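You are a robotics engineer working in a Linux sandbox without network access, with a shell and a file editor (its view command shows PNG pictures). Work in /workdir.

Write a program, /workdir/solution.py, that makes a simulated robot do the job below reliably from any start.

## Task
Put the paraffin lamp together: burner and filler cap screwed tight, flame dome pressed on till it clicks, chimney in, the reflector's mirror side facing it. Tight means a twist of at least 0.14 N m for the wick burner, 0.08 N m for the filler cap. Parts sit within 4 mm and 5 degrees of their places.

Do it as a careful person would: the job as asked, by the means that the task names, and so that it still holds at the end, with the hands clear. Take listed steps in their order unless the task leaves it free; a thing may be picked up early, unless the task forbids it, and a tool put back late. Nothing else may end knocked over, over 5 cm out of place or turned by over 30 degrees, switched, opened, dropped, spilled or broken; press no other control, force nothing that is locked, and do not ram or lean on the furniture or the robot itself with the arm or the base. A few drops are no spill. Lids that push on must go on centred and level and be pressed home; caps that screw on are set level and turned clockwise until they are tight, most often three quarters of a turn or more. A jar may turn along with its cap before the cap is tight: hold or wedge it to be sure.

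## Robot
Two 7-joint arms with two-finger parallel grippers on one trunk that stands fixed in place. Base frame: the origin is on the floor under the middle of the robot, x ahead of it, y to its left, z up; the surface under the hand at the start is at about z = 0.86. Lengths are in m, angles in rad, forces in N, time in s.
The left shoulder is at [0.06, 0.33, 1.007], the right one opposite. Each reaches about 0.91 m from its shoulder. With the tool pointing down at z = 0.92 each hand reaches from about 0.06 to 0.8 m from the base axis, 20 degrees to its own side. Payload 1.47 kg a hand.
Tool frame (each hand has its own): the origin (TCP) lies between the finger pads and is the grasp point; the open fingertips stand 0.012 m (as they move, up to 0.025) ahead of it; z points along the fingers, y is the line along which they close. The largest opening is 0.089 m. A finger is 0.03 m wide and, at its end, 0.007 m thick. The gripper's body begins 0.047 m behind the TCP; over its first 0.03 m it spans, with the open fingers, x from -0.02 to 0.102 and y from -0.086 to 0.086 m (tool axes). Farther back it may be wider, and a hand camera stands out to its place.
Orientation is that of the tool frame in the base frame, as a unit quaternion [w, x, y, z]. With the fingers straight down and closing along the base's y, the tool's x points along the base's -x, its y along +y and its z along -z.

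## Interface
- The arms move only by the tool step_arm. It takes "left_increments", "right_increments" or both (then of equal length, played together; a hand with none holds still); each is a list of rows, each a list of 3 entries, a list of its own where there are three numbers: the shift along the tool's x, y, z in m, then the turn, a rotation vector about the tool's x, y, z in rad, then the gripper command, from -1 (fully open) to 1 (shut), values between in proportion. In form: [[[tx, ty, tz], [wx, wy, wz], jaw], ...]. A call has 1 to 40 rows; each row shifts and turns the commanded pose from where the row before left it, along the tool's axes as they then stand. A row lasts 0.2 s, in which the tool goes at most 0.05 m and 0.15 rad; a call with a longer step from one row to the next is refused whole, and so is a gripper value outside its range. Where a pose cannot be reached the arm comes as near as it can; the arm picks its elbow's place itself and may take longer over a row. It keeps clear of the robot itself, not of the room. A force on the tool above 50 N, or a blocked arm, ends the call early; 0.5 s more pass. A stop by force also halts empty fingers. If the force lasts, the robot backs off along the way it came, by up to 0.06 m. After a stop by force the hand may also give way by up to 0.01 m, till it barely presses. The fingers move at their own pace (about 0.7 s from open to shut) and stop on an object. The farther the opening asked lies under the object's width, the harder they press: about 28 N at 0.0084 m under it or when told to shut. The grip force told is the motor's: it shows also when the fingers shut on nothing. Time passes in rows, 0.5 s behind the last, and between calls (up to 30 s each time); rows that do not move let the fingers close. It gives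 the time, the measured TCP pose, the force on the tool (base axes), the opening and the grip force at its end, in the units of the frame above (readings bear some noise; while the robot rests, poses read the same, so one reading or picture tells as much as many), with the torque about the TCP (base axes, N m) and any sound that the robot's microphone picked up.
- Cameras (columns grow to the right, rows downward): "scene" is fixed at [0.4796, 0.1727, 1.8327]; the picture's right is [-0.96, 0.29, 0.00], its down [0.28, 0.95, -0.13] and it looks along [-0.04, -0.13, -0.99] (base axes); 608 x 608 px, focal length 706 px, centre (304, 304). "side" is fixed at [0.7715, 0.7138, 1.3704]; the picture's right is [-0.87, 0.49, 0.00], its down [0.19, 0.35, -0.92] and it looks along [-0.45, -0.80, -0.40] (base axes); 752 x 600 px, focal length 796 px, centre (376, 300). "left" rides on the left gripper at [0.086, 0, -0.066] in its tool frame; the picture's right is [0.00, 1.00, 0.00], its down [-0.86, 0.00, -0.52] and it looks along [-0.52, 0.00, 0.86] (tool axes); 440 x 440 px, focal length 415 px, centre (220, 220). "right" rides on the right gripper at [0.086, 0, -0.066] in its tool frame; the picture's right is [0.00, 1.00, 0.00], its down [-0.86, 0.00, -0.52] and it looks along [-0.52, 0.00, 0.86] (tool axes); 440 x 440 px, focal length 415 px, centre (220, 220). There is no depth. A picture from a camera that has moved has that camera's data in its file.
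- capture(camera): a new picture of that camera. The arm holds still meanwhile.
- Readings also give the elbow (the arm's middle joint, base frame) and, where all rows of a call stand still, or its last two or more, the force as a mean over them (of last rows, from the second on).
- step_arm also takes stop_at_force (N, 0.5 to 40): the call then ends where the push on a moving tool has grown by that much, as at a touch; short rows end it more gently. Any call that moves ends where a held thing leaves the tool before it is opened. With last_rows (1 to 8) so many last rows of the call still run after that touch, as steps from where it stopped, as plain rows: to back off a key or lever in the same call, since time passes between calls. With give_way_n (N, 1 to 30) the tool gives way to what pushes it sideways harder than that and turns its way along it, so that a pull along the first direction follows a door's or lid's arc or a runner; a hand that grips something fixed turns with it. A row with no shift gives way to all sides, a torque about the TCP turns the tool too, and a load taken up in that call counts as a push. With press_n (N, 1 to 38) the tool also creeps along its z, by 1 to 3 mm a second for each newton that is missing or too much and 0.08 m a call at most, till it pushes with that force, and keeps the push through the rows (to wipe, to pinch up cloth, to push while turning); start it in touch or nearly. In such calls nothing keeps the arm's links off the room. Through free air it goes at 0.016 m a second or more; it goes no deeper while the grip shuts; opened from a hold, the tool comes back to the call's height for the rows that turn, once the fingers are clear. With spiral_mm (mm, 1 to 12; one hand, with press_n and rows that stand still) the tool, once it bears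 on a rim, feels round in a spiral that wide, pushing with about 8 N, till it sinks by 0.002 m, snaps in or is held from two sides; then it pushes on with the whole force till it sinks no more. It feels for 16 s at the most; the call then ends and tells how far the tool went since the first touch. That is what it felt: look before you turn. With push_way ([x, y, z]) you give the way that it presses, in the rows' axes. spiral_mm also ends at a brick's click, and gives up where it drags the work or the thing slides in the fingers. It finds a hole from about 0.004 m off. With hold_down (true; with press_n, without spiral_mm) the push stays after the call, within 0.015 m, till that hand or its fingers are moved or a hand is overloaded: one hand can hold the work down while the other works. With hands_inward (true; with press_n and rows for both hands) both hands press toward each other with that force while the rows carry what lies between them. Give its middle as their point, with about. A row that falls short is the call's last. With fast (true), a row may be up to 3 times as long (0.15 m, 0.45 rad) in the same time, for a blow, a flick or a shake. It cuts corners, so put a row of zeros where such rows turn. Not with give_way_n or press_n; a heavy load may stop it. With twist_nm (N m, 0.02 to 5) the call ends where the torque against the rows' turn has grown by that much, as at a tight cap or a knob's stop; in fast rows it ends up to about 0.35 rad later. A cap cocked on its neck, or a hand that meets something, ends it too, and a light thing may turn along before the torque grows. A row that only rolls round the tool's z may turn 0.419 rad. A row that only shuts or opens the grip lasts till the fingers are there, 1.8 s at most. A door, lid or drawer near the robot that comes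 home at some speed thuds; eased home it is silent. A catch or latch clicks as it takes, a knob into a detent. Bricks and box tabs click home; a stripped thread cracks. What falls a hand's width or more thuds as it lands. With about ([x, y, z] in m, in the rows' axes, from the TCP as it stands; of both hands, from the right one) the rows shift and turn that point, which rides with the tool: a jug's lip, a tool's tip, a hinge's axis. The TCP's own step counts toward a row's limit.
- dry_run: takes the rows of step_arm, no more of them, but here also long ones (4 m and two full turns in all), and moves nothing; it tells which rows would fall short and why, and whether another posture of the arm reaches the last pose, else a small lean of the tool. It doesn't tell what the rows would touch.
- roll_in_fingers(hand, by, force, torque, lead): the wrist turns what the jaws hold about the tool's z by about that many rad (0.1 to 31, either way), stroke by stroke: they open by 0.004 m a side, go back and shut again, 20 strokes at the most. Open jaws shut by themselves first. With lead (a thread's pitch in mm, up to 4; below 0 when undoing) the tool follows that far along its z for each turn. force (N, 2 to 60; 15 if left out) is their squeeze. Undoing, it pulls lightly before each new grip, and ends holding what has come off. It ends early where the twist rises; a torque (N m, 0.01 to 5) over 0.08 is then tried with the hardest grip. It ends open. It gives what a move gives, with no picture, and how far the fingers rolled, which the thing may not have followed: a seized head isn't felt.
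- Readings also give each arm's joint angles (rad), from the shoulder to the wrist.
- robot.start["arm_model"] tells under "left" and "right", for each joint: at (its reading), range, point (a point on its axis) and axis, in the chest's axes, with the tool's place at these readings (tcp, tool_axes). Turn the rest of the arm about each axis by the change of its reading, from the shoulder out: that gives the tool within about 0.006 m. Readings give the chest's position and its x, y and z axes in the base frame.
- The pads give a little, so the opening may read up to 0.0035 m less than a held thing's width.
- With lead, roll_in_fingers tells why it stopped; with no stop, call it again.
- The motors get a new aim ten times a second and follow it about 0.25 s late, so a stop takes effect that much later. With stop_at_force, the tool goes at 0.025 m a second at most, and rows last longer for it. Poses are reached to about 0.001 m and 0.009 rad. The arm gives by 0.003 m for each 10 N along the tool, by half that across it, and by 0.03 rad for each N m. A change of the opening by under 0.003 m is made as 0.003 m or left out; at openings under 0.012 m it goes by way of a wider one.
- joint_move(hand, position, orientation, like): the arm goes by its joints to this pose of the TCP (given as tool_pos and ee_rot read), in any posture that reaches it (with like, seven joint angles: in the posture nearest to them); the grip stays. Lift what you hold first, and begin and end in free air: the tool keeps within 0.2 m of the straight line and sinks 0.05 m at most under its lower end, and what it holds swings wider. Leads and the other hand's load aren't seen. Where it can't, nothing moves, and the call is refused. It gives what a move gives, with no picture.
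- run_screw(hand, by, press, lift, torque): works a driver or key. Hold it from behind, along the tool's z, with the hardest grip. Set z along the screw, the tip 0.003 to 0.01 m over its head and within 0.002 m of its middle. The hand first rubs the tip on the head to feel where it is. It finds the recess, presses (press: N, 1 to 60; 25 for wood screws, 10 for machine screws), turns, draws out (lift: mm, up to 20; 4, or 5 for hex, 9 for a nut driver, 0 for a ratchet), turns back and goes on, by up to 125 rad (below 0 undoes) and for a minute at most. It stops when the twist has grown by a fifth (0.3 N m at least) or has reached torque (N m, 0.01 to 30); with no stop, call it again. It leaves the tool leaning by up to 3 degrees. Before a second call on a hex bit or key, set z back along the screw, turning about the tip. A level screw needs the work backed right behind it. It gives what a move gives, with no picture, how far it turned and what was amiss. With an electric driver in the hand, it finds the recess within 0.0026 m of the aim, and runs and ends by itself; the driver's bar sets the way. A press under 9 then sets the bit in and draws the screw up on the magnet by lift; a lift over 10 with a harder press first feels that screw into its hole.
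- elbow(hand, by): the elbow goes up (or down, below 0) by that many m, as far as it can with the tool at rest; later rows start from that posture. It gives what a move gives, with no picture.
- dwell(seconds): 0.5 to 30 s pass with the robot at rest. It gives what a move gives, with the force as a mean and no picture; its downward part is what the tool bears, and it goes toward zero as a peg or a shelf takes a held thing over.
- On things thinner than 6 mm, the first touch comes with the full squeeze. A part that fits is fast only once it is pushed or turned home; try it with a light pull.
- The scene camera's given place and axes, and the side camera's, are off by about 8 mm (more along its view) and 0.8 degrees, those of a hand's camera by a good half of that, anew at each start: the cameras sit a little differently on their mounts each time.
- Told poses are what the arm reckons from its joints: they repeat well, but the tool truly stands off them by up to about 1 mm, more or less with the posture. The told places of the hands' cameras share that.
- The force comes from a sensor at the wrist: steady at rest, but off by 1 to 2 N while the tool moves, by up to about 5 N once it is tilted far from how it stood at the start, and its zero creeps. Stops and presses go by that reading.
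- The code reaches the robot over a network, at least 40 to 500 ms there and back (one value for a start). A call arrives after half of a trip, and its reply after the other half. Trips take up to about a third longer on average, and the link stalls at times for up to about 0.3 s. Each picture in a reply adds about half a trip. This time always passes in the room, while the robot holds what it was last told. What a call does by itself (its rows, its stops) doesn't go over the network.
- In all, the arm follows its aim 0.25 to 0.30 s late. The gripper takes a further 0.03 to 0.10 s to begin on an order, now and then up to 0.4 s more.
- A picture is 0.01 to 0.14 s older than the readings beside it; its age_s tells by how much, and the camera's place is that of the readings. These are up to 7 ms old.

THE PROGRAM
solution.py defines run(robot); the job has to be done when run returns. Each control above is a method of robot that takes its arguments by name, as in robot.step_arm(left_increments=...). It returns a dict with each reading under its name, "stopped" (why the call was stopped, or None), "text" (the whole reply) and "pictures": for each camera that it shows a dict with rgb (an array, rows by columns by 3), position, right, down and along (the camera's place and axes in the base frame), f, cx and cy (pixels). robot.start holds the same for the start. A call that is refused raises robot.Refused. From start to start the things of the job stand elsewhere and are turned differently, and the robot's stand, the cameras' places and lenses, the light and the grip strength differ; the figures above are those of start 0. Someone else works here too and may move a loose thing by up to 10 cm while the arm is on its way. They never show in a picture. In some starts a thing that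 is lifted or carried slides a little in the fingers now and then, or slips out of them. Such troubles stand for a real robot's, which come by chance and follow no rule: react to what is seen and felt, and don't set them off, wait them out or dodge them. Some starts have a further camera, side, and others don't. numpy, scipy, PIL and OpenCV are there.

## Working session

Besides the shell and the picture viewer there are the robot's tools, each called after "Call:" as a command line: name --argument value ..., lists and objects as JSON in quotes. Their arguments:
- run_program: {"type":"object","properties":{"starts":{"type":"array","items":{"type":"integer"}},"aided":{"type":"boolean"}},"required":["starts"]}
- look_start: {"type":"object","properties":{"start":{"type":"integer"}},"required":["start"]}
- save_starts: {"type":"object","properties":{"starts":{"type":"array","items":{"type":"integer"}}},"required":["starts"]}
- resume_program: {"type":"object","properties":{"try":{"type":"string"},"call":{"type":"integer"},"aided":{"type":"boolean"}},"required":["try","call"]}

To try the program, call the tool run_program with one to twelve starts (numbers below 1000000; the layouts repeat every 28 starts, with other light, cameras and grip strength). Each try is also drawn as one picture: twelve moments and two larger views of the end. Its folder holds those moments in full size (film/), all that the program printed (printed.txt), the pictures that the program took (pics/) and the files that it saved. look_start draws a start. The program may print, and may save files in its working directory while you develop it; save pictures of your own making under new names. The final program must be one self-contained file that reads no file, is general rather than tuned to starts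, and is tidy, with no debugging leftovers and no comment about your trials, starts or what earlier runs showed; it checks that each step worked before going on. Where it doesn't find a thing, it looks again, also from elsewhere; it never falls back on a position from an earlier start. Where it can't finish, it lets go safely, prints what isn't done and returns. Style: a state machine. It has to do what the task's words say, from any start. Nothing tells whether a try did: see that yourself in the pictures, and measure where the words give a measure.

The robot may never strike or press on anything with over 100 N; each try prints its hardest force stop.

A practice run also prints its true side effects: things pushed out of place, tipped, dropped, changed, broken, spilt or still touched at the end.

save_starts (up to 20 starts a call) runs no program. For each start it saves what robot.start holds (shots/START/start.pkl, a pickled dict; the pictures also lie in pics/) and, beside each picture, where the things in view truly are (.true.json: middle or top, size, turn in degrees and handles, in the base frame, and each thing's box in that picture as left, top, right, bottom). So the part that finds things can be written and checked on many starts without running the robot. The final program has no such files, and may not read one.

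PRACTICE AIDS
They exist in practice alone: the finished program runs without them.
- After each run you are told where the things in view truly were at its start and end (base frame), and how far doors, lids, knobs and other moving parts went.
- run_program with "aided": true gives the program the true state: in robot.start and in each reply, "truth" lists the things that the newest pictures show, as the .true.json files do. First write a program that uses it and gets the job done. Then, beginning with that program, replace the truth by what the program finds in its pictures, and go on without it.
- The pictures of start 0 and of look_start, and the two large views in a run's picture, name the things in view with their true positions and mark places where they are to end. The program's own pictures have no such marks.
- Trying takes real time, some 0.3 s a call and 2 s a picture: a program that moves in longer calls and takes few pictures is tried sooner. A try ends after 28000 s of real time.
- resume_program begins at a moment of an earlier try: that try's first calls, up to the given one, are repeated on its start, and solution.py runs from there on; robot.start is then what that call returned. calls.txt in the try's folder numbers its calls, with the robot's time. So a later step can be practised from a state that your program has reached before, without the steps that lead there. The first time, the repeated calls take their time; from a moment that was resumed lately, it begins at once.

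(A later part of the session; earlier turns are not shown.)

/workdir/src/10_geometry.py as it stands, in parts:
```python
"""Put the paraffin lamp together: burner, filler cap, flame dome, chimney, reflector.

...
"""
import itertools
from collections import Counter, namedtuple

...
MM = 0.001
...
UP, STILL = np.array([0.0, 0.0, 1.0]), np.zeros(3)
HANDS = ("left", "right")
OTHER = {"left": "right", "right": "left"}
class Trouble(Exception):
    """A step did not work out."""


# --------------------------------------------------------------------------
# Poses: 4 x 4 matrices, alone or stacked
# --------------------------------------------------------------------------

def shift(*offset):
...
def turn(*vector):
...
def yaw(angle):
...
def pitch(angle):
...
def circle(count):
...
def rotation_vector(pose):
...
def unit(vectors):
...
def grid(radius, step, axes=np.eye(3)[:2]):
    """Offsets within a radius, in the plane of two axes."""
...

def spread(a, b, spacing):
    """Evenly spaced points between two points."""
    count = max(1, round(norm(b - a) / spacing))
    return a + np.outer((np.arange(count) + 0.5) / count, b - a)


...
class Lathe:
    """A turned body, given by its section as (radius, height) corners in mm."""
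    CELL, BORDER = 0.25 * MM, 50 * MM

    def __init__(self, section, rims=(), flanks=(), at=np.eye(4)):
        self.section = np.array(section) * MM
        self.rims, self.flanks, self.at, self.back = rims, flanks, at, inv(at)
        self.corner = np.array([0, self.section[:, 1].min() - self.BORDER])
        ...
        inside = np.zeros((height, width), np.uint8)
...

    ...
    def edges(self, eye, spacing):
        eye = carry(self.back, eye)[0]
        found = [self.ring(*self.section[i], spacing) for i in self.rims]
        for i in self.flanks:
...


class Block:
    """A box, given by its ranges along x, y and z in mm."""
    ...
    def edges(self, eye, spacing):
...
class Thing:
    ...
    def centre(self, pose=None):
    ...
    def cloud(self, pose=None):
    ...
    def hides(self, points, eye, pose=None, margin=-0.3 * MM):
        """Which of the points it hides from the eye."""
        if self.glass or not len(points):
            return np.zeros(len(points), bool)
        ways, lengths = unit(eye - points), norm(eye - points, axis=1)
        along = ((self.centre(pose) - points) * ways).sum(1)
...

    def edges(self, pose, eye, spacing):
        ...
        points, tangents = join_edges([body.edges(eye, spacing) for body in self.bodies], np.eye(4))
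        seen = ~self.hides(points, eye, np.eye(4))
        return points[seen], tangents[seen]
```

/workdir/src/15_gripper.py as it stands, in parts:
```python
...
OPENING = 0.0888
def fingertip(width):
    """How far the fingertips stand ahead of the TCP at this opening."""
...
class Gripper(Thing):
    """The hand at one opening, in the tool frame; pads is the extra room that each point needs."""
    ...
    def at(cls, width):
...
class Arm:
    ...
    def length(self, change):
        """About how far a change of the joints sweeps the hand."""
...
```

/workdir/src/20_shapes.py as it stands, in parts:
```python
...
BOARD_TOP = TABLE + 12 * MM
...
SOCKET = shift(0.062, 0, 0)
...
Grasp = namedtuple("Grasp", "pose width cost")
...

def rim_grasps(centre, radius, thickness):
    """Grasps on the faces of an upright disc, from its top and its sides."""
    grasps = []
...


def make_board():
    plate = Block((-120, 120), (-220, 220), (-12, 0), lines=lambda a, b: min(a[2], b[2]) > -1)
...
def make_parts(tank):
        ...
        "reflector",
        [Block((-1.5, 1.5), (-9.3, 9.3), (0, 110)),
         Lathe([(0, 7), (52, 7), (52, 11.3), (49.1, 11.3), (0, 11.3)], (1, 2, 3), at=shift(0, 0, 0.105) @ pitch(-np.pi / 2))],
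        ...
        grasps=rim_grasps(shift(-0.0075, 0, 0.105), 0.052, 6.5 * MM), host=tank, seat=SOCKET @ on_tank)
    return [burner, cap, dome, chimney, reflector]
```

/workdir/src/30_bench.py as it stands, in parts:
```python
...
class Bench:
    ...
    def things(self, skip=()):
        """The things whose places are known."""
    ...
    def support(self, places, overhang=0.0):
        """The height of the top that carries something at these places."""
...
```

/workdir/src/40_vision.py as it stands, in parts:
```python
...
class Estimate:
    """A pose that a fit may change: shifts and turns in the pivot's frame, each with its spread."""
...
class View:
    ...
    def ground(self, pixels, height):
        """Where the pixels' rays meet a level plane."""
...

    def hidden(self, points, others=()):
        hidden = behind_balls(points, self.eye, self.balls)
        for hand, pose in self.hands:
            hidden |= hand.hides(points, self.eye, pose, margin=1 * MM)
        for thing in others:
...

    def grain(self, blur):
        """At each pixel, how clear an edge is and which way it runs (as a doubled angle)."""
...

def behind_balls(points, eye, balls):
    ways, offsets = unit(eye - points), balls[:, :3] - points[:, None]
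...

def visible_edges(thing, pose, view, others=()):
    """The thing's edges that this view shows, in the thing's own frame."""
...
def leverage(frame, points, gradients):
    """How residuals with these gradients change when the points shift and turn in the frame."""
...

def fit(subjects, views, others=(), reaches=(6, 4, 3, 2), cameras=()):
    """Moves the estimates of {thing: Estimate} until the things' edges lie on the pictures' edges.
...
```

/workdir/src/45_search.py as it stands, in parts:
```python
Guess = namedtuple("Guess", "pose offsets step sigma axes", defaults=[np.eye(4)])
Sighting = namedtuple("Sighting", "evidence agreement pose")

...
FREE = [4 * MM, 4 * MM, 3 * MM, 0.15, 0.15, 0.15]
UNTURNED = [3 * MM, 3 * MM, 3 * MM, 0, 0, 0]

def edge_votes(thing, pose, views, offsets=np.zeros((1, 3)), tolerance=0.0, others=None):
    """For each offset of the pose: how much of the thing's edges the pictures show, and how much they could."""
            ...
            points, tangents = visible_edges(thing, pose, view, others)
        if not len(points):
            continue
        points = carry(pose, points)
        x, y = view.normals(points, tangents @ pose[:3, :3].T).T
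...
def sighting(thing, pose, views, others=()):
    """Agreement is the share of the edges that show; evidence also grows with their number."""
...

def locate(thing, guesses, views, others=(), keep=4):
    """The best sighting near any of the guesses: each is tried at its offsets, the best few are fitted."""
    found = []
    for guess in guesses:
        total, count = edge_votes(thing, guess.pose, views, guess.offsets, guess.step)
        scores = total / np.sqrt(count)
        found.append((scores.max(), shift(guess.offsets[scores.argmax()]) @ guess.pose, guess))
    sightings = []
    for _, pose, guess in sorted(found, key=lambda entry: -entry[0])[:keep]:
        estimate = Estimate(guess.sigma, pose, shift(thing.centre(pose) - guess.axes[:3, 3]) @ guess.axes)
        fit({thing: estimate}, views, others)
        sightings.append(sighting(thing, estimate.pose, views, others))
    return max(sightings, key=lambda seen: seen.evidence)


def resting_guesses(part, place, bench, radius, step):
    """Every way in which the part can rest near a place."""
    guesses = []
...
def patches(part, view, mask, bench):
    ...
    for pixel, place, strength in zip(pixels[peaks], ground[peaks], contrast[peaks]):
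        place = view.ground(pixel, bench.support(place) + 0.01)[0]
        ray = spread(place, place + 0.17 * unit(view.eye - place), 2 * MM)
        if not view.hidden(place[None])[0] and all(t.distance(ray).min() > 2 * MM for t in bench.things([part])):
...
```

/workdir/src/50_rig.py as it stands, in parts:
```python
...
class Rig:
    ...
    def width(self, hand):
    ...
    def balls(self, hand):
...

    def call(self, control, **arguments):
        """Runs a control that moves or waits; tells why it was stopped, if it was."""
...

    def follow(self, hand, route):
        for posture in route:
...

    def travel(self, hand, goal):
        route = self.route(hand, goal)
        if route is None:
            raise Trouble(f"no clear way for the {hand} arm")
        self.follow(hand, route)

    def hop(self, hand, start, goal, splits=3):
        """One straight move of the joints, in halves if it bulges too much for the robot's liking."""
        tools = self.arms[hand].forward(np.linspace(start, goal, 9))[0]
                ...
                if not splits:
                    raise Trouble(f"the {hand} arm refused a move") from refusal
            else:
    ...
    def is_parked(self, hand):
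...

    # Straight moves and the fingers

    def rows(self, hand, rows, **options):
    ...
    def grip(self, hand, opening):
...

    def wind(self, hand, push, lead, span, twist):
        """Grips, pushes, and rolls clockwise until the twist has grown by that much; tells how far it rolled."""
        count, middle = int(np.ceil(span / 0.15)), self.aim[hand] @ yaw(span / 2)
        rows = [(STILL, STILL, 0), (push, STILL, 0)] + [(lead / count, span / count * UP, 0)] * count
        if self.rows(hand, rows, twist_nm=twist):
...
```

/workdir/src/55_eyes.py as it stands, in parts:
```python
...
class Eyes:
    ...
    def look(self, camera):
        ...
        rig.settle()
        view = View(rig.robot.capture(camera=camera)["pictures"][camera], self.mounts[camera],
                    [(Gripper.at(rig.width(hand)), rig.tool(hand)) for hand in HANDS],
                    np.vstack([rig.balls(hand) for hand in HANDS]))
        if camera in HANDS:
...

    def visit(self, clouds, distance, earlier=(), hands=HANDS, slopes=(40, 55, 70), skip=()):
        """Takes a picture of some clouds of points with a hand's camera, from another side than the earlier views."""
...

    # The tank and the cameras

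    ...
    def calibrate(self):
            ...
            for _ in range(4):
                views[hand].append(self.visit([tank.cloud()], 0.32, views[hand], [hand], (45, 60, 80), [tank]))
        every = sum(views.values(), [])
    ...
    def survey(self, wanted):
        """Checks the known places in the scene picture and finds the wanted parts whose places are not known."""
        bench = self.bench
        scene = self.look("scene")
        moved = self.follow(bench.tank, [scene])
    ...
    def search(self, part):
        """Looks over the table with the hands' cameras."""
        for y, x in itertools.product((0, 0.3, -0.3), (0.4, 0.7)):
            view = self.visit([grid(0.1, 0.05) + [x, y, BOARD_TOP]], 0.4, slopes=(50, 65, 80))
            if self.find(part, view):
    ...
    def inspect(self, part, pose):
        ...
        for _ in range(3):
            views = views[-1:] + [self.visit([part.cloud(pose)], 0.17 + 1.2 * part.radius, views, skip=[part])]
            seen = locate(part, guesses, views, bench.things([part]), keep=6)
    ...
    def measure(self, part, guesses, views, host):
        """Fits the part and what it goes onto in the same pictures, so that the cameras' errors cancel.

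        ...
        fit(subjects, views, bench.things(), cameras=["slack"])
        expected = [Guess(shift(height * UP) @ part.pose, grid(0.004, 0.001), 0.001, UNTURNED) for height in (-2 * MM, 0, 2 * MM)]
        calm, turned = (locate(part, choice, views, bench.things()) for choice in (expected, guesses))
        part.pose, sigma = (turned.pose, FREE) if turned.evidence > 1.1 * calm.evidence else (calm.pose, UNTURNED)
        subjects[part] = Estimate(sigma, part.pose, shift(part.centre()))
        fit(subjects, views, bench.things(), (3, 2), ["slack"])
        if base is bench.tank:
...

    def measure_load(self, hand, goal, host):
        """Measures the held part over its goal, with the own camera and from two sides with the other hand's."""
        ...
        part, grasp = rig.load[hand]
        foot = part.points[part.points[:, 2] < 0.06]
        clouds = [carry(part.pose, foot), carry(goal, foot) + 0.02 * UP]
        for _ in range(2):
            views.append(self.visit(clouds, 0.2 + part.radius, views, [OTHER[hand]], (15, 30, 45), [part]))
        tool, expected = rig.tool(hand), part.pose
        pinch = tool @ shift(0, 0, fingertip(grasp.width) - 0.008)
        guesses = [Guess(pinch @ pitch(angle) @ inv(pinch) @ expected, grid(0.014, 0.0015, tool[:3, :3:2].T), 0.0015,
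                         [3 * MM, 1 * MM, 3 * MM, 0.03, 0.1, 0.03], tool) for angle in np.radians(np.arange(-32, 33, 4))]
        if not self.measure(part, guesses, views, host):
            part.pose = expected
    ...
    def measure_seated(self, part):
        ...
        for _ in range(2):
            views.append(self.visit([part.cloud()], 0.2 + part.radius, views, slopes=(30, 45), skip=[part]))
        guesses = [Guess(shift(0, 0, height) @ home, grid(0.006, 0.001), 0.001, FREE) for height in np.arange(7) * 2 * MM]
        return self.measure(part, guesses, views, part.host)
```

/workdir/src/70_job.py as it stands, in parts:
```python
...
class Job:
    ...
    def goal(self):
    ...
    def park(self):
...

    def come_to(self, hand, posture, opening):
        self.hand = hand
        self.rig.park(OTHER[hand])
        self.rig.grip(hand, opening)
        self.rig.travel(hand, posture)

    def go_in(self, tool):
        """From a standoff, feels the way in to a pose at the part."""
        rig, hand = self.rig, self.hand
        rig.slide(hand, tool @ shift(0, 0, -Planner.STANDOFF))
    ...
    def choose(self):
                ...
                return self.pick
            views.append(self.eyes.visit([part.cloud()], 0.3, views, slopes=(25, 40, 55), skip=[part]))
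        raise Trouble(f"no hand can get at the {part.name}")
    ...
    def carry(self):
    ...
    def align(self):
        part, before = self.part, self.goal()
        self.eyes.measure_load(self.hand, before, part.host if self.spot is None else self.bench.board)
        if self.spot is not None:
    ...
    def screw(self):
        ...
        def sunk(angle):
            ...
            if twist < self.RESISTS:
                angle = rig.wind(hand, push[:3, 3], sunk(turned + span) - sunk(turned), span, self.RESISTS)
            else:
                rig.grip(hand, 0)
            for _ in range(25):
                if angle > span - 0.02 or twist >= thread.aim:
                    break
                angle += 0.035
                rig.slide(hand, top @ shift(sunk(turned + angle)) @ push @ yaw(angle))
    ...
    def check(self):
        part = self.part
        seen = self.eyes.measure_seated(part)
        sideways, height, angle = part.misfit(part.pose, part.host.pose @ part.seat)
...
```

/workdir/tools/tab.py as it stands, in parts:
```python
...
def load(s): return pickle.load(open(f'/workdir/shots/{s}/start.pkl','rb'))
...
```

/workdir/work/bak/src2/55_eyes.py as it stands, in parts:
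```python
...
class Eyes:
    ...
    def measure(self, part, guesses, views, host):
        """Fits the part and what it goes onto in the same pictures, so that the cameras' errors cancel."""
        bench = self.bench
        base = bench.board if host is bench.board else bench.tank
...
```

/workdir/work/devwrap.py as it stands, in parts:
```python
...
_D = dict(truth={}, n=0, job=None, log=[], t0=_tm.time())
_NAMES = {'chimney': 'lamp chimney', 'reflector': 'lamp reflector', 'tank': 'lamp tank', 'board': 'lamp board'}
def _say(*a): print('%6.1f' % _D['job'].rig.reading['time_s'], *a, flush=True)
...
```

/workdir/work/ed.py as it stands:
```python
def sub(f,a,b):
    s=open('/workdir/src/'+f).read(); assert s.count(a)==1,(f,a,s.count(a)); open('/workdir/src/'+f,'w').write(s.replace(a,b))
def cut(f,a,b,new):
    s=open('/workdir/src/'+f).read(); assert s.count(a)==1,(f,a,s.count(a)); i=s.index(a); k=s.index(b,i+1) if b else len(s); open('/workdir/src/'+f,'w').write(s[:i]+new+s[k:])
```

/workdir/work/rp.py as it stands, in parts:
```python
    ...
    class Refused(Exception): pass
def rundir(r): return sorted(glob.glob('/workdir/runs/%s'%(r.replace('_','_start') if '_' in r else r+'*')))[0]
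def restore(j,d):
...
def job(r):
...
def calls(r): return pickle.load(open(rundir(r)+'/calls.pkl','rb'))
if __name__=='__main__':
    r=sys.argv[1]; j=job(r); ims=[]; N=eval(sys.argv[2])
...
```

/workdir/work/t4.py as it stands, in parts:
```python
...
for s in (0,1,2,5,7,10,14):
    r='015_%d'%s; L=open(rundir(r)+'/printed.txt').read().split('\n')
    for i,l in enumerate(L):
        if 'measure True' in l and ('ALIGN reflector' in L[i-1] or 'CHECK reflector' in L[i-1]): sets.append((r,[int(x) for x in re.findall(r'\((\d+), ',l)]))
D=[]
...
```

```bash
cd /workdir/work; cat > e1.py <<'E'
from ed import *
g='10_geometry.py'
sub(g,'''    """A turned body, given by its section as (radius, height) corners in mm."""''','''    """A turned body, given by its section as (radius, height) corners in mm.

    Rims and flanks number the corners and sides that show as edges; weight is how much these count.
    """''')
sub(g,'''rims=(), flanks=(), at=np.eye(4)):
        self.section = np.array(section) * MM
''','''rims=(), flanks=(), at=np.eye(4), weight=1.0):
        self.section, self.weight = np.array(section) * MM, weight
''')
sub(g,'''        eye = carry(self.back, eye)[0]
        found''','''        eye, spacing = carry(self.back, eye)[0], spacing / self.weight
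        found''')
sub(g,'''        if self.glass or not len(points):
            return np.zeros(len(points), bool)
''','''        if not len(points):
            return np.zeros(0, bool)
''')
sub(g,'''        seen = ~self.hides(points, eye, np.eye(4))
        return points[seen], tangents[seen]''','''        if self.glass:
            return points, tangents
        seen = ~self.hides(points, eye, np.eye(4))
        return points[seen], tangents[seen]''')
s='20_shapes.py'
cut(s,'def rim_grasps','def make_board','''def disc_grasps(centre, thickness, depth, skews, cost):
    """Grasps on the faces of an upright disc, from its top and its sides, with the tips this far from its centre."""
    grasps = []
    for place, skew, flip in itertools.product(np.radians(np.arange(-90, 91, 15)), skews, (0, np.pi)):
        pinch = centre @ turn(place, 0, 0) @ shift(0, 0, depth + 0.008)
        tool = pinch @ turn(np.pi + skew, 0, 0) @ yaw(np.pi / 2 + flip) @ shift(0, 0, 0.008 - fingertip(thickness))
        grasps.append(Grasp(tool, thickness, cost + 0.2 * abs(place) + 0.3 * abs(skew)))
    return grasps


''')
cut(s,'''        [Block((-1.5, 1.5)''','''    return [burner''','''        [Block((-2, 2), (-9.8, 9.8), (0, 122)),
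         Lathe([(0, 2), (18, 3), (36, 6), (51.8, 11), (49.1, 11.7), (0, 11.7)], (3, 4), (1, 2),
               shift(0, 0, 0.105) @ pitch(-np.pi / 2), weight=0.3)],
        colour="red", size=0.09, tilts=[(90, 24), (-90, 24)], steady=[], spins=[0.0],
        grasps=(disc_grasps(shift(-4.8 * MM, 0, 0.105), 13.7 * MM, -6 * MM, [0], 0.0)
                + disc_grasps(shift(-8.2 * MM, 0, 0.105), 7 * MM, 24 * MM, [-0.5, 0, 0.5], 2.0)),
        host=tank, seat=SOCKET @ on_tank)
''')
v='40_vision.py'
cut(v,'    def hidden(self','    def grain','''    def hidden(self, points, others=()):
        return concealed(points, self.eye, self.hands, self.balls, [thing for thing in others if not thing.glass])

''')
cut(v,'def behind_balls','def visible_edges','''def concealed(points, eye, hands, balls, things):
    """Which of the points lie behind one of the hands, the arms' balls or the things."""
    ways, offsets = unit(eye - points), balls[:, :3] - points[:, None]
    along = np.clip((offsets * ways[:, None]).sum(2), 0, norm(eye - points, axis=1)[:, None])
    hidden = (norm(offsets - along[..., None] * ways[:, None], axis=2) < balls[:, 3]).any(1)
    for hand, pose in hands:
        hidden |= hand.hides(points, eye, pose, margin=1 * MM)
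    for thing in things:
        hidden |= thing.hides(points, eye)
    return hidden


''')
sub(v,'''def fit(subjects''','''def insight(thing, pose, eye, hands, balls, others):
    """What a picture from this eye tells about the thing's pose, as an information matrix."""
    points, tangents = thing.edges(pose, eye, 4 * MM)
    points, tangents = carry(pose, points), tangents @ pose[:3, :3].T
    gradients = np.cross(tangents, unit(points - eye)) / (0.004 * norm(pose[:3, 3] - eye))
    rows = leverage(pose, points, gradients)[~concealed(points, eye, hands, balls, others)]
    return rows.T @ rows


def doubt(information):
    """How uncertain a thing's foot and the direction of its axis are with this information, as a length."""
    variances = np.diag(inv(information + np.diag(np.repeat([0.004, 0.1], 3) ** -2)))
    return np.sqrt(variances[:3].sum() + 0.05 ** 2 * variances[3:5].sum())


def fit(subjects''')
f='45_search.py'
sub(f,'UNTURNED = [3 * MM, 3 * MM, 3 * MM, 0, 0, 0]','CALM = [3 * MM, 3 * MM, 3 * MM, 0.004, 0.004, 0.004]\nSLOTTED = [3 * MM, 3 * MM, 0.5 * MM, 0, 0.05, 0.05]')
e='55_eyes.py'
cut(e,'    def visit(','    # The tank and the cameras','''    def visit(self, thing, pose, distance, earlier=(), hands=HANDS, slopes=(40, 55, 70), lower=0.0):
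        """With a hand's camera, takes the picture of a thing that adds most to the earlier views."""
        rig, middle, others = self.rig, thing.centre(pose) - lower * UP, self.bench.things([thing])
        stations = list(itertools.product(circle(16), np.radians(slopes), (1, 1.3, 1.7)))
        cameras = np.array([shift(middle) @ yaw(way) @ pitch(slope) @ self.LEVEL @ yaw(roll)
                            @ shift(0, 0.05 * far * distance, -far * distance)
                            for way, slope, far in stations for roll in circle(4)])
        costs, known = np.repeat([1.5 * far for *_, far in stations], 4), np.zeros((6, 6))
        for view in earlier:
            apart = np.arccos(np.clip(cameras[:, :3, 2] @ unit(middle - view.eye), -1, 1))
            costs += 2 * np.exp(-(apart / 0.7) ** 2) + 10 * (apart < 0.35)
            costs += np.exp(-(norm(rotation_vector(inv(view.pose) @ cameras), axis=1) / 1.2) ** 2)
            known += insight(thing, pose, view.eye, view.hands, view.balls, others)
        choices = []
        for hand in hands:
            busy = [other for other in HANDS if rig.load[other]]
            tools = cameras @ inv(self.lenses[hand] @ self.mounts[hand].pose)
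            moves = rig.moves(hand, tools[:, None], OPENING, alone=not busy, margin=0.03)
            efforts = [move.cost + 0.7 * rig.arms[hand].length(move.joints[0] - rig.joints(hand)) if move else np.inf
                       for move in moves] + costs + 0.35 * (not rig.is_parked(OTHER[hand]))
            for i in efforts.reshape(-1, 4).argmin(1) + 4 * np.arange(len(stations)):
                if efforts[i] < efforts.min() + 5:
                    news = insight(thing, pose, cameras[i, :3, 3], *rig.outline(busy), others)
                    choices.append((efforts[i] + 3 * np.log(doubt(known + news)), hand, moves[i].joints[0]))
        for _, hand, joints in sorted(choices, key=lambda choice: choice[0])[:4]:
            with contextlib.suppress(Blocked):
                rig.come_to(hand, joints, OPENING)
                return self.look(hand)
        raise Blocked("no hand can get a view")

''')
sub(e,'''self.mounts[camera],
                    [(Gripper.at(rig.width(hand)), rig.tool(hand)) for hand in HANDS],
                    np.vstack([rig.balls(hand) for hand in HANDS]))''','self.mounts[camera], *rig.outline(HANDS))')
sub(e,'self.visit([tank.cloud()], 0.32, views[hand], [hand], (45, 60, 80), [tank])','self.visit(tank, tank.pose, 0.32, views[hand], [hand], (45, 60, 80))')
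sub(e,'self.visit([grid(0.1, 0.05) + [x, y, BOARD_TOP]], 0.4, slopes=(50, 65, 80))','self.visit(part, shift(x, y, BOARD_TOP), 0.4, slopes=(50, 65, 80))')
sub(e,'self.visit([part.cloud(pose)], 0.17 + 1.2 * part.radius, views, skip=[part])','self.visit(part, pose, 0.17 + 1.2 * part.radius, views)')
sub(e,'''        foot = part.points[part.points[:, 2] < 0.06]
        clouds = [carry(part.pose, foot), carry(goal, foot) + 0.02 * UP]
''','')
sub(e,'self.visit(clouds, 0.2 + part.radius, views, [OTHER[hand]], (15, 30, 45), [part])','self.visit(part, part.pose, 0.2 + part.radius, views, [OTHER[hand]], (20, 35, 50), part.radius / 2)')
sub(e,'def measure_load(self, hand, goal, host):','def measure_load(self, hand, host):')
sub(e,'self.visit([part.cloud()], 0.2 + part.radius, views, slopes=(30, 45), skip=[part])','self.visit(part, part.pose, 0.2 + part.radius, views, slopes=(30, 45))')
sub(e,'0.001, UNTURNED) for','0.001, CALM) for'); sub(e,'(calm.pose, UNTURNED)','(calm.pose, CALM)')
sub(g,'import itertools\n','import contextlib\nimport itertools\n')
sub(g,'''    """A step did not work out."""
''','''    """A step did not work out."""


class Blocked(Trouble):
    """An arm cannot get to where it should go."""
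''')
r='50_rig.py'
sub(r,'''    def call(self''','''    def outline(self, hands):
        """What these arms put in a camera's way: their grippers with their poses, and their balls."""
        return ([(Gripper.at(self.width(hand)), self.tool(hand)) for hand in hands],
                np.vstack([np.zeros((0, 4))] + [self.balls(hand) for hand in hands]))

    def call(self''')
cut(r,'    def follow(self, hand, route)','    def hop(','''    def travel(self, hand, goal):
        route = self.route(hand, goal)
        if route is None:
            raise Blocked(f"no clear way for the {hand} arm")
        for posture in route:
            self.hop(hand, self.joints(hand), posture)

''')
sub(r,'raise Trouble(f"the {hand} arm refused a move") from refusal','raise Blocked(f"the {hand} arm refused a move") from refusal')
sub(r,'''    # Straight moves and the fingers
''','''    def come_to(self, hand, posture, opening):
        """Parks the other arm unless it holds something, and brings this one to a posture."""
        if not self.load[OTHER[hand]]:
            self.park(OTHER[hand])
        self.grip(hand, opening)
        self.travel(hand, posture)

    # Straight moves and the fingers
''')
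sub(r,'def wind(self, hand, push, lead, span, twist):','def wind(self, hand, push, span, twist):')
sub(r,'[(lead / count, span / count * UP, 0)] * count','[(STILL, span / count * UP, 0)] * count')
j='70_job.py'
cut(j,'    def come_to(','    def go_in','''    def come_to(self, hand, posture, opening):
        self.hand = hand
        self.rig.come_to(hand, posture, opening)

''')
sub(j,'self.eyes.visit([part.cloud()], 0.3, views, slopes=(25, 40, 55), skip=[part])','self.eyes.visit(part, part.pose, 0.3, views, slopes=(25, 40, 55))')
sub(j,'''        part, before = self.part, self.goal()
        self.eyes.measure_load(self.hand, before, part.host''','''        part = self.part
        self.eyes.measure_load(self.hand, part.host''')
sub(j,'rig.wind(hand, push[:3, 3], sunk(turned + span) - sunk(turned), span, self.RESISTS)','rig.wind(hand, push[:3, 3], span, self.RESISTS)')
sub(j,'for _ in range(25):','for _ in range(40):'); sub(j,'angle += 0.035','angle += 0.022')
E
python e1.py; cat > t5.py <<'E'
from rp import *
import re
def sets(pat):
    for d in sorted(glob.glob('/workdir/runs/'+pat),key=lambda s:int(s.split('start')[-1])):
        r=d.split('/')[-1].replace('start',''); L=open(d+'/printed.txt').read().split('\n'); part=None
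        for i,l in enumerate(L):
            m=re.search(r' ALIGN (.*) #',l)
            if m: part=m.group(1)
            elif re.search(r' [A-Z]{4,} .* #',l): part=None
            if ' measure ' in l and part: yield r,part,[int(x) for x in re.findall(r'\((\d+), ',l)]
NAMES = {'chimney': 'lamp chimney', 'reflector': 'lamp reflector'}
if __name__=='__main__':
  for r,name,ns in sets(sys.argv[1]):
    if not re.search(sys.argv[2],name): continue
    j=job(r); V=[view(j,r,n) for n in ns]; b=j.bench; part=[p for p in b.parts if p.name==name][0]; T=V[-1].d['truth'][NAMES.get(name,name)]
    hand=[h for h in HANDS if j.rig.load[h]][0]; grasp=j.rig.load[hand].grasp
    if name=='reflector' and abs(part.pose[0,3]-b.tank.pose[0,3]-0.081)<0.008: host=b.board
    else: host=part.host
    it=iter(V); j.eyes.look=lambda *a,**k: next(it); j.eyes.visit=lambda *a,**k: next(it)
    log=[]; _l=locate
    def locate(t,*a,**k):
        s=_l(t,*a,**k)
        if t is part: log.append('%.1f/%.2f@%.1f'%(s.evidence,s.agreement,np.degrees(np.arccos(s.pose[2,2]))))
        return s
    t0=time.time()
    try: j.eyes.measure_load(hand,host); ok=''
    except Trouble: ok='FAIL'
    locate=_l
    print(r[4:].rjust(2),name[-7:].ljust(7),' '.join(log),'-> tilt %.1f'%np.degrees(np.arccos(part.pose[2,2])),'tt',T['tilt'],'err',((part.centre()-T['centre'])*1000).round(1),ok,'%.0fs'%(time.time()-t0),flush=True)
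E
(OMP_NUM_THREADS=1 python t5.py '015*' 'refl|chim' > o1.txt 2>&1 &  OMP_NUM_THREADS=1 python t5.py '015*' 'cap|dome|burner' > o2.txt 2>&1; wait); sort -k2,2 -s o1.txt o2.txt
```

```text
 0  burner  -> tilt 0.3 tt 0 err [ 0.2 -2.7  0.4]  4s
 1  burner  -> tilt 0.1 tt 0 err [0.4 3.  0.3]  4s
 2  burner  -> tilt 0.9 tt 0 err [-1.4  2.9  0.9]  4s
 7  burner  -> tilt 0.3 tt 0 err [-3.6  0.2 -0.2]  4s
 8  burner  -> tilt 0.4 tt 1 err [-0.9  2.6  0.4]  4s
 9  burner  -> tilt 1.5 tt 2 err [0.9 0.1 0.3]  8s
10  burner  -> tilt 1.0 tt 0 err [1.6 0.7 0.9]  4s
11  burner  -> tilt 0.2 tt 0 err [0.3 2.5 0.1]  5s
12  burner  -> tilt 0.3 tt 0 err [-0.9  2.5  0.5]  5s
14  burner  -> tilt 0.5 tt 0 err [ 2.4 -1.   0.5]  4s
 0 chimney  -> tilt 0.8 tt 0 err [ 0.5 -1.2 -1.5]  3s
 1 chimney  -> tilt 0.2 tt 1 err [-0.6  2.  -1. ]  3s
 2 chimney  -> tilt 0.8 tt 0 err [-1.3 -1.4 -0.5]  3s
 7 chimney  -> tilt 1.6 tt 0 err [-2.5 -0.2 -0.9]  3s
 8 chimney  -> tilt 0.6 tt 0 err [-0.6  0.8 -0.4]  3s
 9 chimney  -> tilt 0.4 tt 1 err [0.  0.1 1.2]  3s
10 chimney  -> tilt 0.8 tt 0 err [-0.2  1.9 -0.4]  3s
11 chimney  -> tilt 0.7 tt 1 err [-0.8 -1.2 -1. ]  3s
12 chimney  -> tilt 0.5 tt 0 err [ 0.8  0.6 -0.4]  3s
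14 chimney  -> tilt 0.9 tt 0 err [-0.7  1.4 -1.8]  3s
 0 flector  -> tilt 0.6 tt 1 err [-0.6 -1.   0.5]  3s
 1 flector  -> tilt 1.2 tt 1 err [-0.4  1.6  0.3]  2s
 2 flector  -> tilt 0.9 tt 2 err [-0.5  1.2  0.8]  2s
 4 flector  -> tilt 1.5 tt 2 err [-0.4  0.3  0.4]  3s
 4 flector  -> tilt 18.2 tt 19 err [-0.3 -0.9  2.3]  3s
 5 flector  -> tilt 2.3 tt 2 err [-0.1 -0.9 -0.2]  3s
 7 flector  -> tilt 1.8 tt 4 err [-0.9  1.7  2.5]  3s
 8 flector  -> tilt 25.3 tt 11 err [1.  4.8 5.2]  3s
 8 flector  -> tilt 0.8 tt 19 err [0.8 7.7 0.8]  3s
 9 flector  -> tilt 1.0 tt 9 err [ 0.8  4.  -0.1]  3s
 9 flector  -> tilt 1.0 tt 9 err [-0.3  4.7  0.6]  3s
 9 flector  -> tilt 1.9 tt 10 err [-1.   4.8  0.3]  3s
 9 flector  -> tilt 1.9 tt 9 err [-1.2  5.   0.4]  3s
 9 flector  -> tilt 0.7 tt 1 err [ 0.  -0.5  0.2]  3s
 9 flector  -> tilt 0.6 tt 1 err [0.2 1.1 0.9]  5s
 9 flector  -> tilt 1.5 tt 2 err [-0.5  0.2 24.1]  3s
 9 flector  -> tilt 15.4 tt 13 err [ 2.9 13.  -0. ]  3s
 9 flector  -> tilt 0.7 tt 28 err [ 0.3 12.  -3.1]  3s
 9 flector  -> tilt 2.0 tt 13 err [ 0.1  5.6 -0.5]  3s
10 flector  -> tilt 6.1 tt 6 err [-0.   1.4  0.5]  3s
11 flector  -> tilt 0.9 tt 1 err [-0.1 -1.2  0.5]  3s
12 flector  -> tilt 1.1 tt 1 err [ 0.3 -1.7  0.1]  3s
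12 flector  -> tilt 14.5 tt 15 err [ 0.6 -1.9  0.6]  3s
12 flector  -> tilt 0.7 tt 1 err [-0.3 -2.   0.5]  3s
14 flector  -> tilt 0.7 tt 2 err [-0.8 -1.1  2.1]  3s
 0 ler cap  -> tilt 0.0 tt 0 err [-0.5  0.2 -1.2]  2s
 1 ler cap  -> tilt 0.3 tt 0 err [0.6 0.9 0.9]  2s
 2 ler cap  -> tilt 0.7 tt 1 err [0.1 0.3 0.3]  2s
 4 ler cap  -> tilt 0.3 tt 1 err [-0.3 -0.3 -0.1]  2s
 5 ler cap  -> tilt 11.8 tt 0 err [-1.4 -0.6 -0.4]  2s
 5 ler cap  -> tilt 0.4 tt 12 err [-0.4 -1.7  0.1]  2s
 7 ler cap  -> tilt 37.9 tt 0 err [-0. -9.  6.]  2s
 7 ler cap  -> tilt 0.3 tt 0 err [-1.  -0.  -0.2]  2s
 8 ler cap  -> tilt 0.0 tt 1 err [-0.7  0.7 -0.3]  2s
 9 ler cap  -> tilt 0.7 tt 2 err [1.6 0.4 0.3]  2s
10 ler cap  -> tilt 0.5 tt 0 err [-0.5  1.2  0.8]  2s
11 ler cap  -> tilt 0.1 tt 1 err [-0.2  0.4  0.3]  2s
12 ler cap  -> tilt 0.1 tt 0 err [ 0.2 -0.9 -0.3]  2s
14 ler cap  -> tilt 0.6 tt 1 err [ 0.3  0.2 -0.3]  2s
 0 me dome  -> tilt 0.1 tt 1 err [-0.8  0.6 -1.3]  2s
 1 me dome  -> tilt 0.6 tt 1 err [-0.4  1.6 -2. ]  2s
 2 me dome  -> tilt 0.9 tt 1 err [ 0.3 -1.8 -0.2]  3s
 7 me dome  -> tilt 1.6 tt 1 err [-0.7 -0.1 -0.8]  3s
 8 me dome  -> tilt 0.9 tt 1 err [-0.3  0.2 -1.6]  3s
 9 me dome  -> tilt 1.0 tt 1 err [ 0.5  0.2 -1.8]  3s
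10 me dome  -> tilt 0.4 tt 0 err [0.5 2.  0.8]  2s
11 me dome  -> tilt 0.4 tt 1 err [ 0.1 -0.3 -0.9]  3s
12 me dome  -> tilt 0.2 tt 1 err [-0.7  0.4 -0.8]  3s
14 me dome  -> tilt 0.5 tt 1 err [-0.2 -0.5 -1.6]  2s
```

```bash
cd /workdir/work; cat > t6.py <<'E'
import rp
from t5 import *
for r,name,ns in sets(sys.argv[1]):
    if not re.search(sys.argv[2],r[4:]+' '+name): continue
    j=job(r); V=[view(j,r,n) for n in ns]; b=j.bench; part=[p for p in b.parts if p.name==name][0]; T=V[-1].d['truth'][NAMES.get(name,name)]
    hand=[h for h in HANDS if j.rig.load[h]][0]; host=part.host
    it=iter(V); j.eyes.look=lambda *a,**k: next(it); j.eyes.visit=lambda *a,**k: next(it)
    _l=rp.locate; log=[]
    def loc(t,G,views,others=(),keep=4):
        if t is part and len(G)>10:
            S=[_l(t,[g._replace(sigma=[3*MM,1*MM,3*MM,0.004,0.02,0.004])],views,others) for g in G]
            log.append(' '.join('%2.0f'%(100*s.evidence/calm[0].evidence-50) for s in S)); k=np.argmax([s.evidence for s in S]); log.append('best %d tilt %.0f agr %.2f'%(4*k-32,np.degrees(np.arccos(S[k].pose[2,2])),S[k].agreement))
        s=_l(t,G,views,others,keep)
        if t is part and len(G)==3: calm.append(s); log.append('calm %.1f/%.2f |'%(s.evidence,s.agreement))
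        return s
    calm=[]; rp.locate=loc
    try: j.eyes.measure_load(hand,host)
    except Trouble: pass
    rp.locate=_l
    print(r[4:].rjust(2),name[-5:],' '.join(log),'tt',T['tilt'],flush=True)
E
(OMP_NUM_THREADS=1 python t6.py '015*' 'refl' > o1.txt 2>&1 &  OMP_NUM_THREADS=1 python t6.py '015*' 'cap|^(2|7|14) flame|^(0|7|14) chim' > o2.txt 2>&1; wait); cat o1.txt o2.txt
```

```text
 0 ector calm 20.8/0.72 | 22 30 39 41 41 41 44 51 50 48 39 34 27 19 17  6  3 best -4 tilt 0 agr 0.72 tt 1
 1 ector calm 13.7/0.63 | -10  5 12 14 18 19 19 37 50 51 19 12 12 -4  6  1 -14 best 4 tilt 1 agr 0.64 tt 1
 2 ector calm 13.3/0.58 |  8 13 17 23 22 30 25 57 50 32 12 29 29 17 14 -2 -8 best -4 tilt 2 agr 0.62 tt 2
 4 ector calm 16.3/0.63 | 18 29 33 40 36 45 41 60 50 55 39 44 46 43 39 43 39 best -4 tilt 1 agr 0.66 tt 2
 4 ector calm 12.4/0.45 | 47 49 47 76 75 49 40 39 51 38 50 44 53 50 45 39 24 best -20 tilt 18 agr 0.59 tt 19
 5 ector calm 18.8/0.64 | 23 27 28 27 32 32 47 51 47 46 18 22  7  8  5  4  1 best -4 tilt 2 agr 0.65 tt 2
 7 ector calm 18.2/0.63 | 13 17 18 22 23 23 26 32 50 50 43 42 39 35 27 25 21 best 4 tilt 4 agr 0.63 tt 4
 8 ector calm 9.0/0.32 | 27 29 34 15 33 45 44 42 65 58 55 58 63 73 74 63 86 best 32 tilt 35 agr 0.42 tt 11
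 8 ector calm 10.5/0.36 | -6 -0 -7 -5 15  3  0 -1 -9 -2  5  3 11  3 -10 -21 -24 best -16 tilt 19 agr 0.24 tt 19
 9 ector calm 16.7/0.63 | 36 40 43 41 40 45 44 45 53 51 51 53 46 46 47 42 42 best 12 tilt 10 agr 0.66 tt 9
 9 ector calm 14.9/0.60 | 38 42 43 47 48 51 49 40 50 52 52 55 46 44 46 29 35 best 12 tilt 11 agr 0.63 tt 9
 9 ector calm 13.5/0.53 | 43 51 43 35 38 31 22 33 50 51 55 55 48 50 48 30 39 best 8 tilt 9 agr 0.57 tt 10
 9 ector calm 13.5/0.52 | 43 45 41 36 32 32 50 47 50 55 56 56 48 45 50 30 33 best 12 tilt 10 agr 0.57 tt 9
 9 ector calm 18.1/0.67 |  9 26 36 31 32 32 27 40 42 38 25 22 22 14 17 15 18 best 0 tilt 0 agr 0.65 tt 1
 9 ector calm 14.3/0.57 |  9 14 11 16 15 14 14 49 50 46 26 10  7 -2  1 -8  0 best 0 tilt 0 agr 0.57 tt 1
 9 ector calm 13.1/0.46 | -21 -16 -16 -17 -8 -8 -5  2  2 -6 -1 -6 -19 -25 -23 -27 -27 best -4 tilt 0 agr 0.24 tt 2
 9 ector calm 10.0/0.34 | 50 50 49 35 52 50 45 43 67 61 64 72 73 68 67 68 70 best 16 tilt 15 agr 0.43 tt 13
 9 ector calm 10.4/0.36 | 23 29 58 40 44 43 47 41 38 34 38 43 40 16  7 21 21 best -24 tilt 27 agr 0.39 tt 28
 9 ector calm 17.0/0.59 |  9 34 44 38 22 31 26 27 20 17 29 31 42 19 29  4 19 best -24 tilt 25 agr 0.57 tt 13
10 ector calm 11.4/0.51 | 12 17 15 16 25 28 30 53 64 66 76 69 28 31 23 -11 -6 best 8 tilt 6 agr 0.65 tt 6
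11 ector calm 22.0/0.74 | 12 20 24 27 29 28 35 50 50 51 36 29 27 24 19 16 13 best 4 tilt 1 agr 0.75 tt 1
12 ector calm 22.1/0.78 | 20 22 28 30 32 34 40 50 50 38 37 34 34 33 33 24 18 best 0 tilt 1 agr 0.78 tt 1
12 ector calm 16.9/0.59 | 36 49 59 60 78 76 63 59 51 46 47 41 35 32 27 20 11 best -16 tilt 15 agr 0.75 tt 15
12 ector calm 21.6/0.75 | 14 20 30 31 36 36 40 50 50 48 36 39 35 28 25 17 15 best 0 tilt 1 agr 0.75 tt 1
14 ector calm 19.5/0.69 | -6  2 11 16 21 25 34 51 50 49 49 30 28 18  9  4 -5 best -4 tilt 1 agr 0.69 tt 2
 0 r cap calm 5.4/0.45 | -7 -21 -16 -21 -20 -21  3 49  3  3 -1 37 62 21 -3  5  4 best 16 tilt 17 agr 0.44 tt 0
 0 imney calm 12.5/0.41 | -34 -23 -30 -25 -24 -20  3  3 28 24 18 -2 -28 -34 -30 -29 -32 best 0 tilt 0 agr 0.32 tt 0
 1 r cap calm 7.8/0.51 |  5 -7 24 29 13 15 12 49 50 50 41 35 21 23  6  1  1 best 0 tilt 0 agr 0.51 tt 0
 2 r cap calm 8.6/0.48 |  1 -5  6  9 -16 39 42 51 52 19 21 22 20 19  8 30 23 best 0 tilt 2 agr 0.49 tt 1
 2  dome calm 14.5/0.65 | -29 -24 -21  6 14 19 17 28 44 42 42 -15 -13 -15 -21 -26 -26 best 0 tilt 1 agr 0.61 tt 1
 4 r cap calm 8.9/0.53 |  7 10 13 31 37 42 43 51 50 48 45 32 19 -2 -24 -18 -16 best -4 tilt 1 agr 0.53 tt 1
 5 r cap calm 6.9/0.63 |  5  9 15 64 71 80 43 42 71 69 67 58  9  8  2  8 -19 best -12 tilt 11 agr 0.70 tt 0
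 5 r cap calm 8.4/0.59 | -23 -20 -19 -13  8  9 50 49 46 28 33 38 54 46 45 -3 -7 best 16 tilt 14 agr 0.59 tt 12
 7 r cap calm 6.3/0.44 | 56 53  2  3  6 15 16 49 50 50 49 40 16 -11 -13 -13 -16 best -32 tilt 37 agr 0.43 tt 0
 7 r cap calm 8.3/0.55 | 17 16 -0  4 -13 35 33 40 49 49 39 38 24 -3 10 -3 -9 best 4 tilt 1 agr 0.54 tt 0
 7  dome calm 12.7/0.62 | -4 -7 -8 -7 -4  1 34 57 57 56 55 13 -2 -8 -9 -11 -9 best -4 tilt 2 agr 0.66 tt 1
 7 imney calm 14.4/0.52 | -26 -33 -28 -27 -15  0 24 27 22 -2 -18 -16 -29 -30 -37 -35 -33 best -4 tilt 4 agr 0.38 tt 0
 8 r cap calm 5.8/0.40 | 44 39 -16 -23 -18 -3 15 49 50 50 53 54 22 15 13 13 -3 best 12 tilt 5 agr 0.42 tt 1
 9 r cap calm 8.9/0.53 | -5 -4 -6  1 44 50 54 54 57 56 29 45  8 -2 11  8  3 best 0 tilt 2 agr 0.57 tt 2
10 r cap calm 9.3/0.60 | 40 39 23 19 15 26 27 45 46 48 51 58 49 42 39  7  0 best 12 tilt 8 agr 0.62 tt 0
11 r cap calm 5.9/0.40 | 53 31  2 -5 15 21 33 46 50 49 44 32  4 -17 -20 -1 -1 best -32 tilt 36 agr 0.40 tt 1
12 r cap calm 7.9/0.44 | 33 52 53 54 25 -3 51 53 44 42 31 12 -2 -11 -10 -6 -7 best -20 tilt 21 agr 0.38 tt 0
14 r cap calm 9.2/0.58 | -3 -11 16 15 38 55 56 56 54 52 11 13 13  1 -3  0 -11 best -8 tilt 2 agr 0.62 tt 1
14  dome calm 11.0/0.50 | -16 -3 -6  7  2 -2 50 51 50 43 36 34 -11 -7 -7 -9 -14 best -4 tilt 0 agr 0.50 tt 1
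14 imney calm 10.3/0.34 | -21 -13 -16 -14 -0 20 10 32 46 15  5 -1 -15 -2 -29 -40 -36 best 0 tilt 1 agr 0.33 tt 0
```

```bash
cd /workdir/work; cat > e2.py <<'E'
from ed import *
f='45_search.py'
sub(f,'''Guess = namedtuple("Guess", "pose offsets step sigma axes", defaults=[np.eye(4)])
Sighting = namedtuple("Sighting", "evidence agreement pose")''','''Guess = namedtuple("Guess", "pose offsets step sigma axes handicap", defaults=[np.eye(4), 1.0])
Sighting = namedtuple("Sighting", "evidence agreement pose estimate", defaults=[None])''')
cut(f,'def locate(','def resting_guesses','''def locate(thing, guesses, views, others=(), keep=4):
    """The best sighting near any of the guesses: each is tried at its offsets, the best few are fitted."""
    found = []
    for guess in guesses:
        total, count = edge_votes(thing, guess.pose, views, guess.offsets, guess.step)
        scores = total / np.sqrt(count) / guess.handicap
        found.append((scores.max(), shift(guess.offsets[scores.argmax()]) @ guess.pose, guess))
    sightings = []
    for _, pose, guess in sorted(found, key=lambda entry: -entry[0])[:keep]:
        estimate = Estimate(guess.sigma, pose, shift(thing.centre(pose) - guess.axes[:3, 3]) @ guess.axes)
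        fit({thing: estimate}, views, others)
        seen = sighting(thing, estimate.pose, views, others)
        sightings.append(seen._replace(evidence=seen.evidence / guess.handicap, estimate=estimate))
    return max(sightings, key=lambda seen: seen.evidence)


''')
sub(f,'''        place = view.ground(pixel, bench.support(place) + 0.01)[0]
''','''        place = view.ground(pixel, max(bench.support(place), BOARD_TOP) + 0.008)[0]
''')
g='10_geometry.py'
sub(g,'''def spread(''','''def layers(offsets, way, step):
    """The offsets, and the same again a step to either side."""
    return np.vstack([offsets + side * step * way for side in (0, -1, 1)])


def spread(''')
e='55_eyes.py'
cut(e,'''        """Fits the part and what it goes onto''','''        bench = self.bench
        base =''','''        """Fits the part and what it goes onto in the same pictures, so that the cameras' errors cancel."""
''')
cut(e,'''        expected = [Guess(shift(height''','''        fit(subjects, views, bench.things(), (3, 2)''','''        expected = Guess(part.pose, layers(grid(0.004, 0.001), UP, 2 * MM), 0.001, CALM)
        seen = locate(part, [expected] + guesses, views, bench.things(), keep=20)
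        subjects[part], part.pose = seen.estimate, seen.pose
''')
cut(e,'''        guesses = [Guess(pinch @ pitch''','''        if not self.measure(''','''        slides = layers(grid(0.024, 0.0015, tool[:3, :3:2].T), tool[:3, 1], 1.5 * MM)
        guesses = [Guess(pinch @ pitch(angle) @ inv(pinch) @ expected, slides, 0.0015, SLIPPED, tool,
                         1.05 + abs(angle) * (0.03 / part.radius) ** 2) for angle in np.radians(np.arange(-32, 33, 4))]
''')
sub(e,'''        guesses = [Guess(shift(0, 0, height) @ home, grid(0.006, 0.001), 0.001, FREE) for height in np.arange(7) * 2 * MM]
''','''        guesses = [Guess(shift(0, 0, height) @ home, grid(0.006, 0.001), 0.001, FREE, handicap=1.1)
                   for height in np.arange(7) * 2 * MM]
''')
sub(f,'SLOTTED =','SLIPPED = [3 * MM, 2 * MM, 3 * MM, 0.004, 0.01, 0.004]\nSLOTTED =')
E
python e2.py; (OMP_NUM_THREADS=1 python t5.py '015*' 'refl|chim' > o1.txt 2>&1 &  OMP_NUM_THREADS=1 python t5.py '015*' 'cap|dome' > o2.txt 2>&1; wait); sort -k2,2 -s o1.txt o2.txt | awk '{printf "%-66s", $0; if (NR%2==0) print ""}'
```

```text
 0 chimney  -> tilt 0.6 tt 0 err [ 0.6 -1.1 -1.6]  6s              1 chimney  -> tilt 0.2 tt 1 err [-0.6  2.  -1. ]  6s             
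 2 chimney  -> tilt 0.7 tt 0 err [-1.3 -1.4 -0.5]  7s              7 chimney  -> tilt 0.7 tt 0 err [-3.   0.4 -1.7]  7s             
 8 chimney  -> tilt 0.5 tt 0 err [-0.6  0.7 -0.4]  7s              9 chimney  -> tilt 0.4 tt 1 err [ 0.2 -0.3  0.9]  7s             
10 chimney  -> tilt 0.6 tt 0 err [-0.1  1.7 -0.4]  7s             11 chimney  -> tilt 0.5 tt 1 err [-0.7 -1.  -1. ]  7s             
12 chimney  -> tilt 0.4 tt 0 err [ 0.7  0.6 -0.5]  7s             14 chimney  -> tilt 0.6 tt 0 err [-0.6  1.7 -2. ]  7s             
 0 flector  -> tilt 0.5 tt 1 err [-0.6 -0.7  0.5]  6s              1 flector  -> tilt 1.0 tt 1 err [-0.3  1.5  0.4]  5s             
 2 flector  -> tilt 2.1 tt 2 err [-0.3 -0.1  0.7]  5s              4 flector  -> tilt 0.9 tt 2 err [-0.4  0.3  0.4]  6s             
 4 flector  -> tilt 18.5 tt 19 err [-0.  -1.2  2.3]  6s            5 flector  -> tilt 2.5 tt 2 err [-0.2 -1.1 -0.2]  6s             
 7 flector  -> tilt 1.2 tt 4 err [-1.1  2.3  2.5]  6s              8 flector  -> tilt 28.7 tt 11 err [1.2 7.  3.2]  6s              
 8 flector  -> tilt 19.1 tt 19 err [ 2.5 16.4 -0.6]  6s            9 flector  -> tilt 0.7 tt 9 err [ 0.9  4.  -0.2]  6s             
 9 flector  -> tilt 0.9 tt 9 err [-0.4  5.   0.6]  6s              9 flector  -> tilt 1.5 tt 10 err [-1.2  4.7  0.3]  6s            
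 9 flector  -> tilt 1.6 tt 9 err [-1.3  5.   0.3]  6s              9 flector  -> tilt 0.5 tt 1 err [ 0.  -0.3  0.3]  6s             
 9 flector  -> tilt 0.4 tt 1 err [-0.6  1.6  1.3]  8s              9 flector  -> tilt 0.8 tt 2 err [-0.5  0.2 24.1]  6s             
 9 flector  -> tilt 32.9 tt 13 err [ 2.6 20.7  3.7]  6s            9 flector  -> tilt 17.1 tt 28 err [ 1.3 20.1 -1.8]  6s           
 9 flector  -> tilt 12.8 tt 13 err [0.5 0.8 0.3]  6s              10 flector  -> tilt 6.5 tt 6 err [0.1 1.5 0.5]  5s                
11 flector  -> tilt 0.7 tt 1 err [-0.4 -1.3  0.5]  7s             12 flector  -> tilt 0.8 tt 1 err [ 0.2 -2.1  0.1]  7s             
12 flector  -> tilt 14.6 tt 15 err [ 0.7 -1.5  0.6]  7s           12 flector  -> tilt 0.5 tt 1 err [-0.2 -2.1  0.5]  7s             
14 flector  -> tilt 0.4 tt 2 err [-0.7 -0.9  1.9]  6s              0 ler cap  -> tilt 0.1 tt 0 err [-0.6  0.2 -1.3]  3s             
 1 ler cap  -> tilt 0.3 tt 0 err [0.6 0.7 0.9]  3s                 2 ler cap  -> tilt 0.4 tt 1 err [0.  0.  0.3]  4s                
 4 ler cap  -> tilt 0.2 tt 1 err [-0.2 -0.3 -0.1]  4s              5 ler cap  -> tilt 0.2 tt 0 err [-0.8  0.6 -0.6]  3s             
 5 ler cap  -> tilt 0.4 tt 12 err [-0.3 -1.8  0.1]  3s             7 ler cap  -> tilt 0.3 tt 0 err [-0.2  0.  -1. ]  3s             
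 7 ler cap  -> tilt 0.2 tt 0 err [-1.1 -0.  -0.2]  3s              8 ler cap  -> tilt 0.0 tt 1 err [-0.7  0.7 -0.3]  3s             
 9 ler cap  -> tilt 1.4 tt 2 err [1.5 0.4 0.1]  3s                10 ler cap  -> tilt 0.3 tt 0 err [-0.5  1.1  0.7]  3s             
11 ler cap  -> tilt 0.1 tt 1 err [-0.2  0.3  0.3]  3s             12 ler cap  -> tilt 0.1 tt 0 err [ 0.3 -0.9 -0.3]  4s             
14 ler cap  -> tilt 0.3 tt 1 err [ 0.2  0.1 -0.3]  3s              0 me dome  -> tilt 0.2 tt 1 err [-0.7  0.5 -1.3]  4s             
 1 me dome  -> tilt 0.3 tt 1 err [-0.3  1.6 -2. ]  4s              2 me dome  -> tilt 0.4 tt 1 err [-0.  -1.5 -0.3]  5s             
 7 me dome  -> tilt 1.9 tt 1 err [-0.4 -0.  -0.7]  5s              8 me dome  -> tilt 0.6 tt 1 err [-0.3  0.2 -1.6]  4s             
 9 me dome  -> tilt 1.5 tt 1 err [ 0.4  0.3 -1.9]  4s             10 me dome  -> tilt 0.3 tt 0 err [0.5 2.1 0.8]  4s                
11 me dome  -> tilt 0.3 tt 1 err [ 0.1 -0.3 -0.9]  5s             12 me dome  -> tilt 0.1 tt 1 err [-0.8  0.3 -0.8]  5s             
14 me dome  -> tilt 0.3 tt 1 err [-0.3 -0.6 -1.6]  5s             
```

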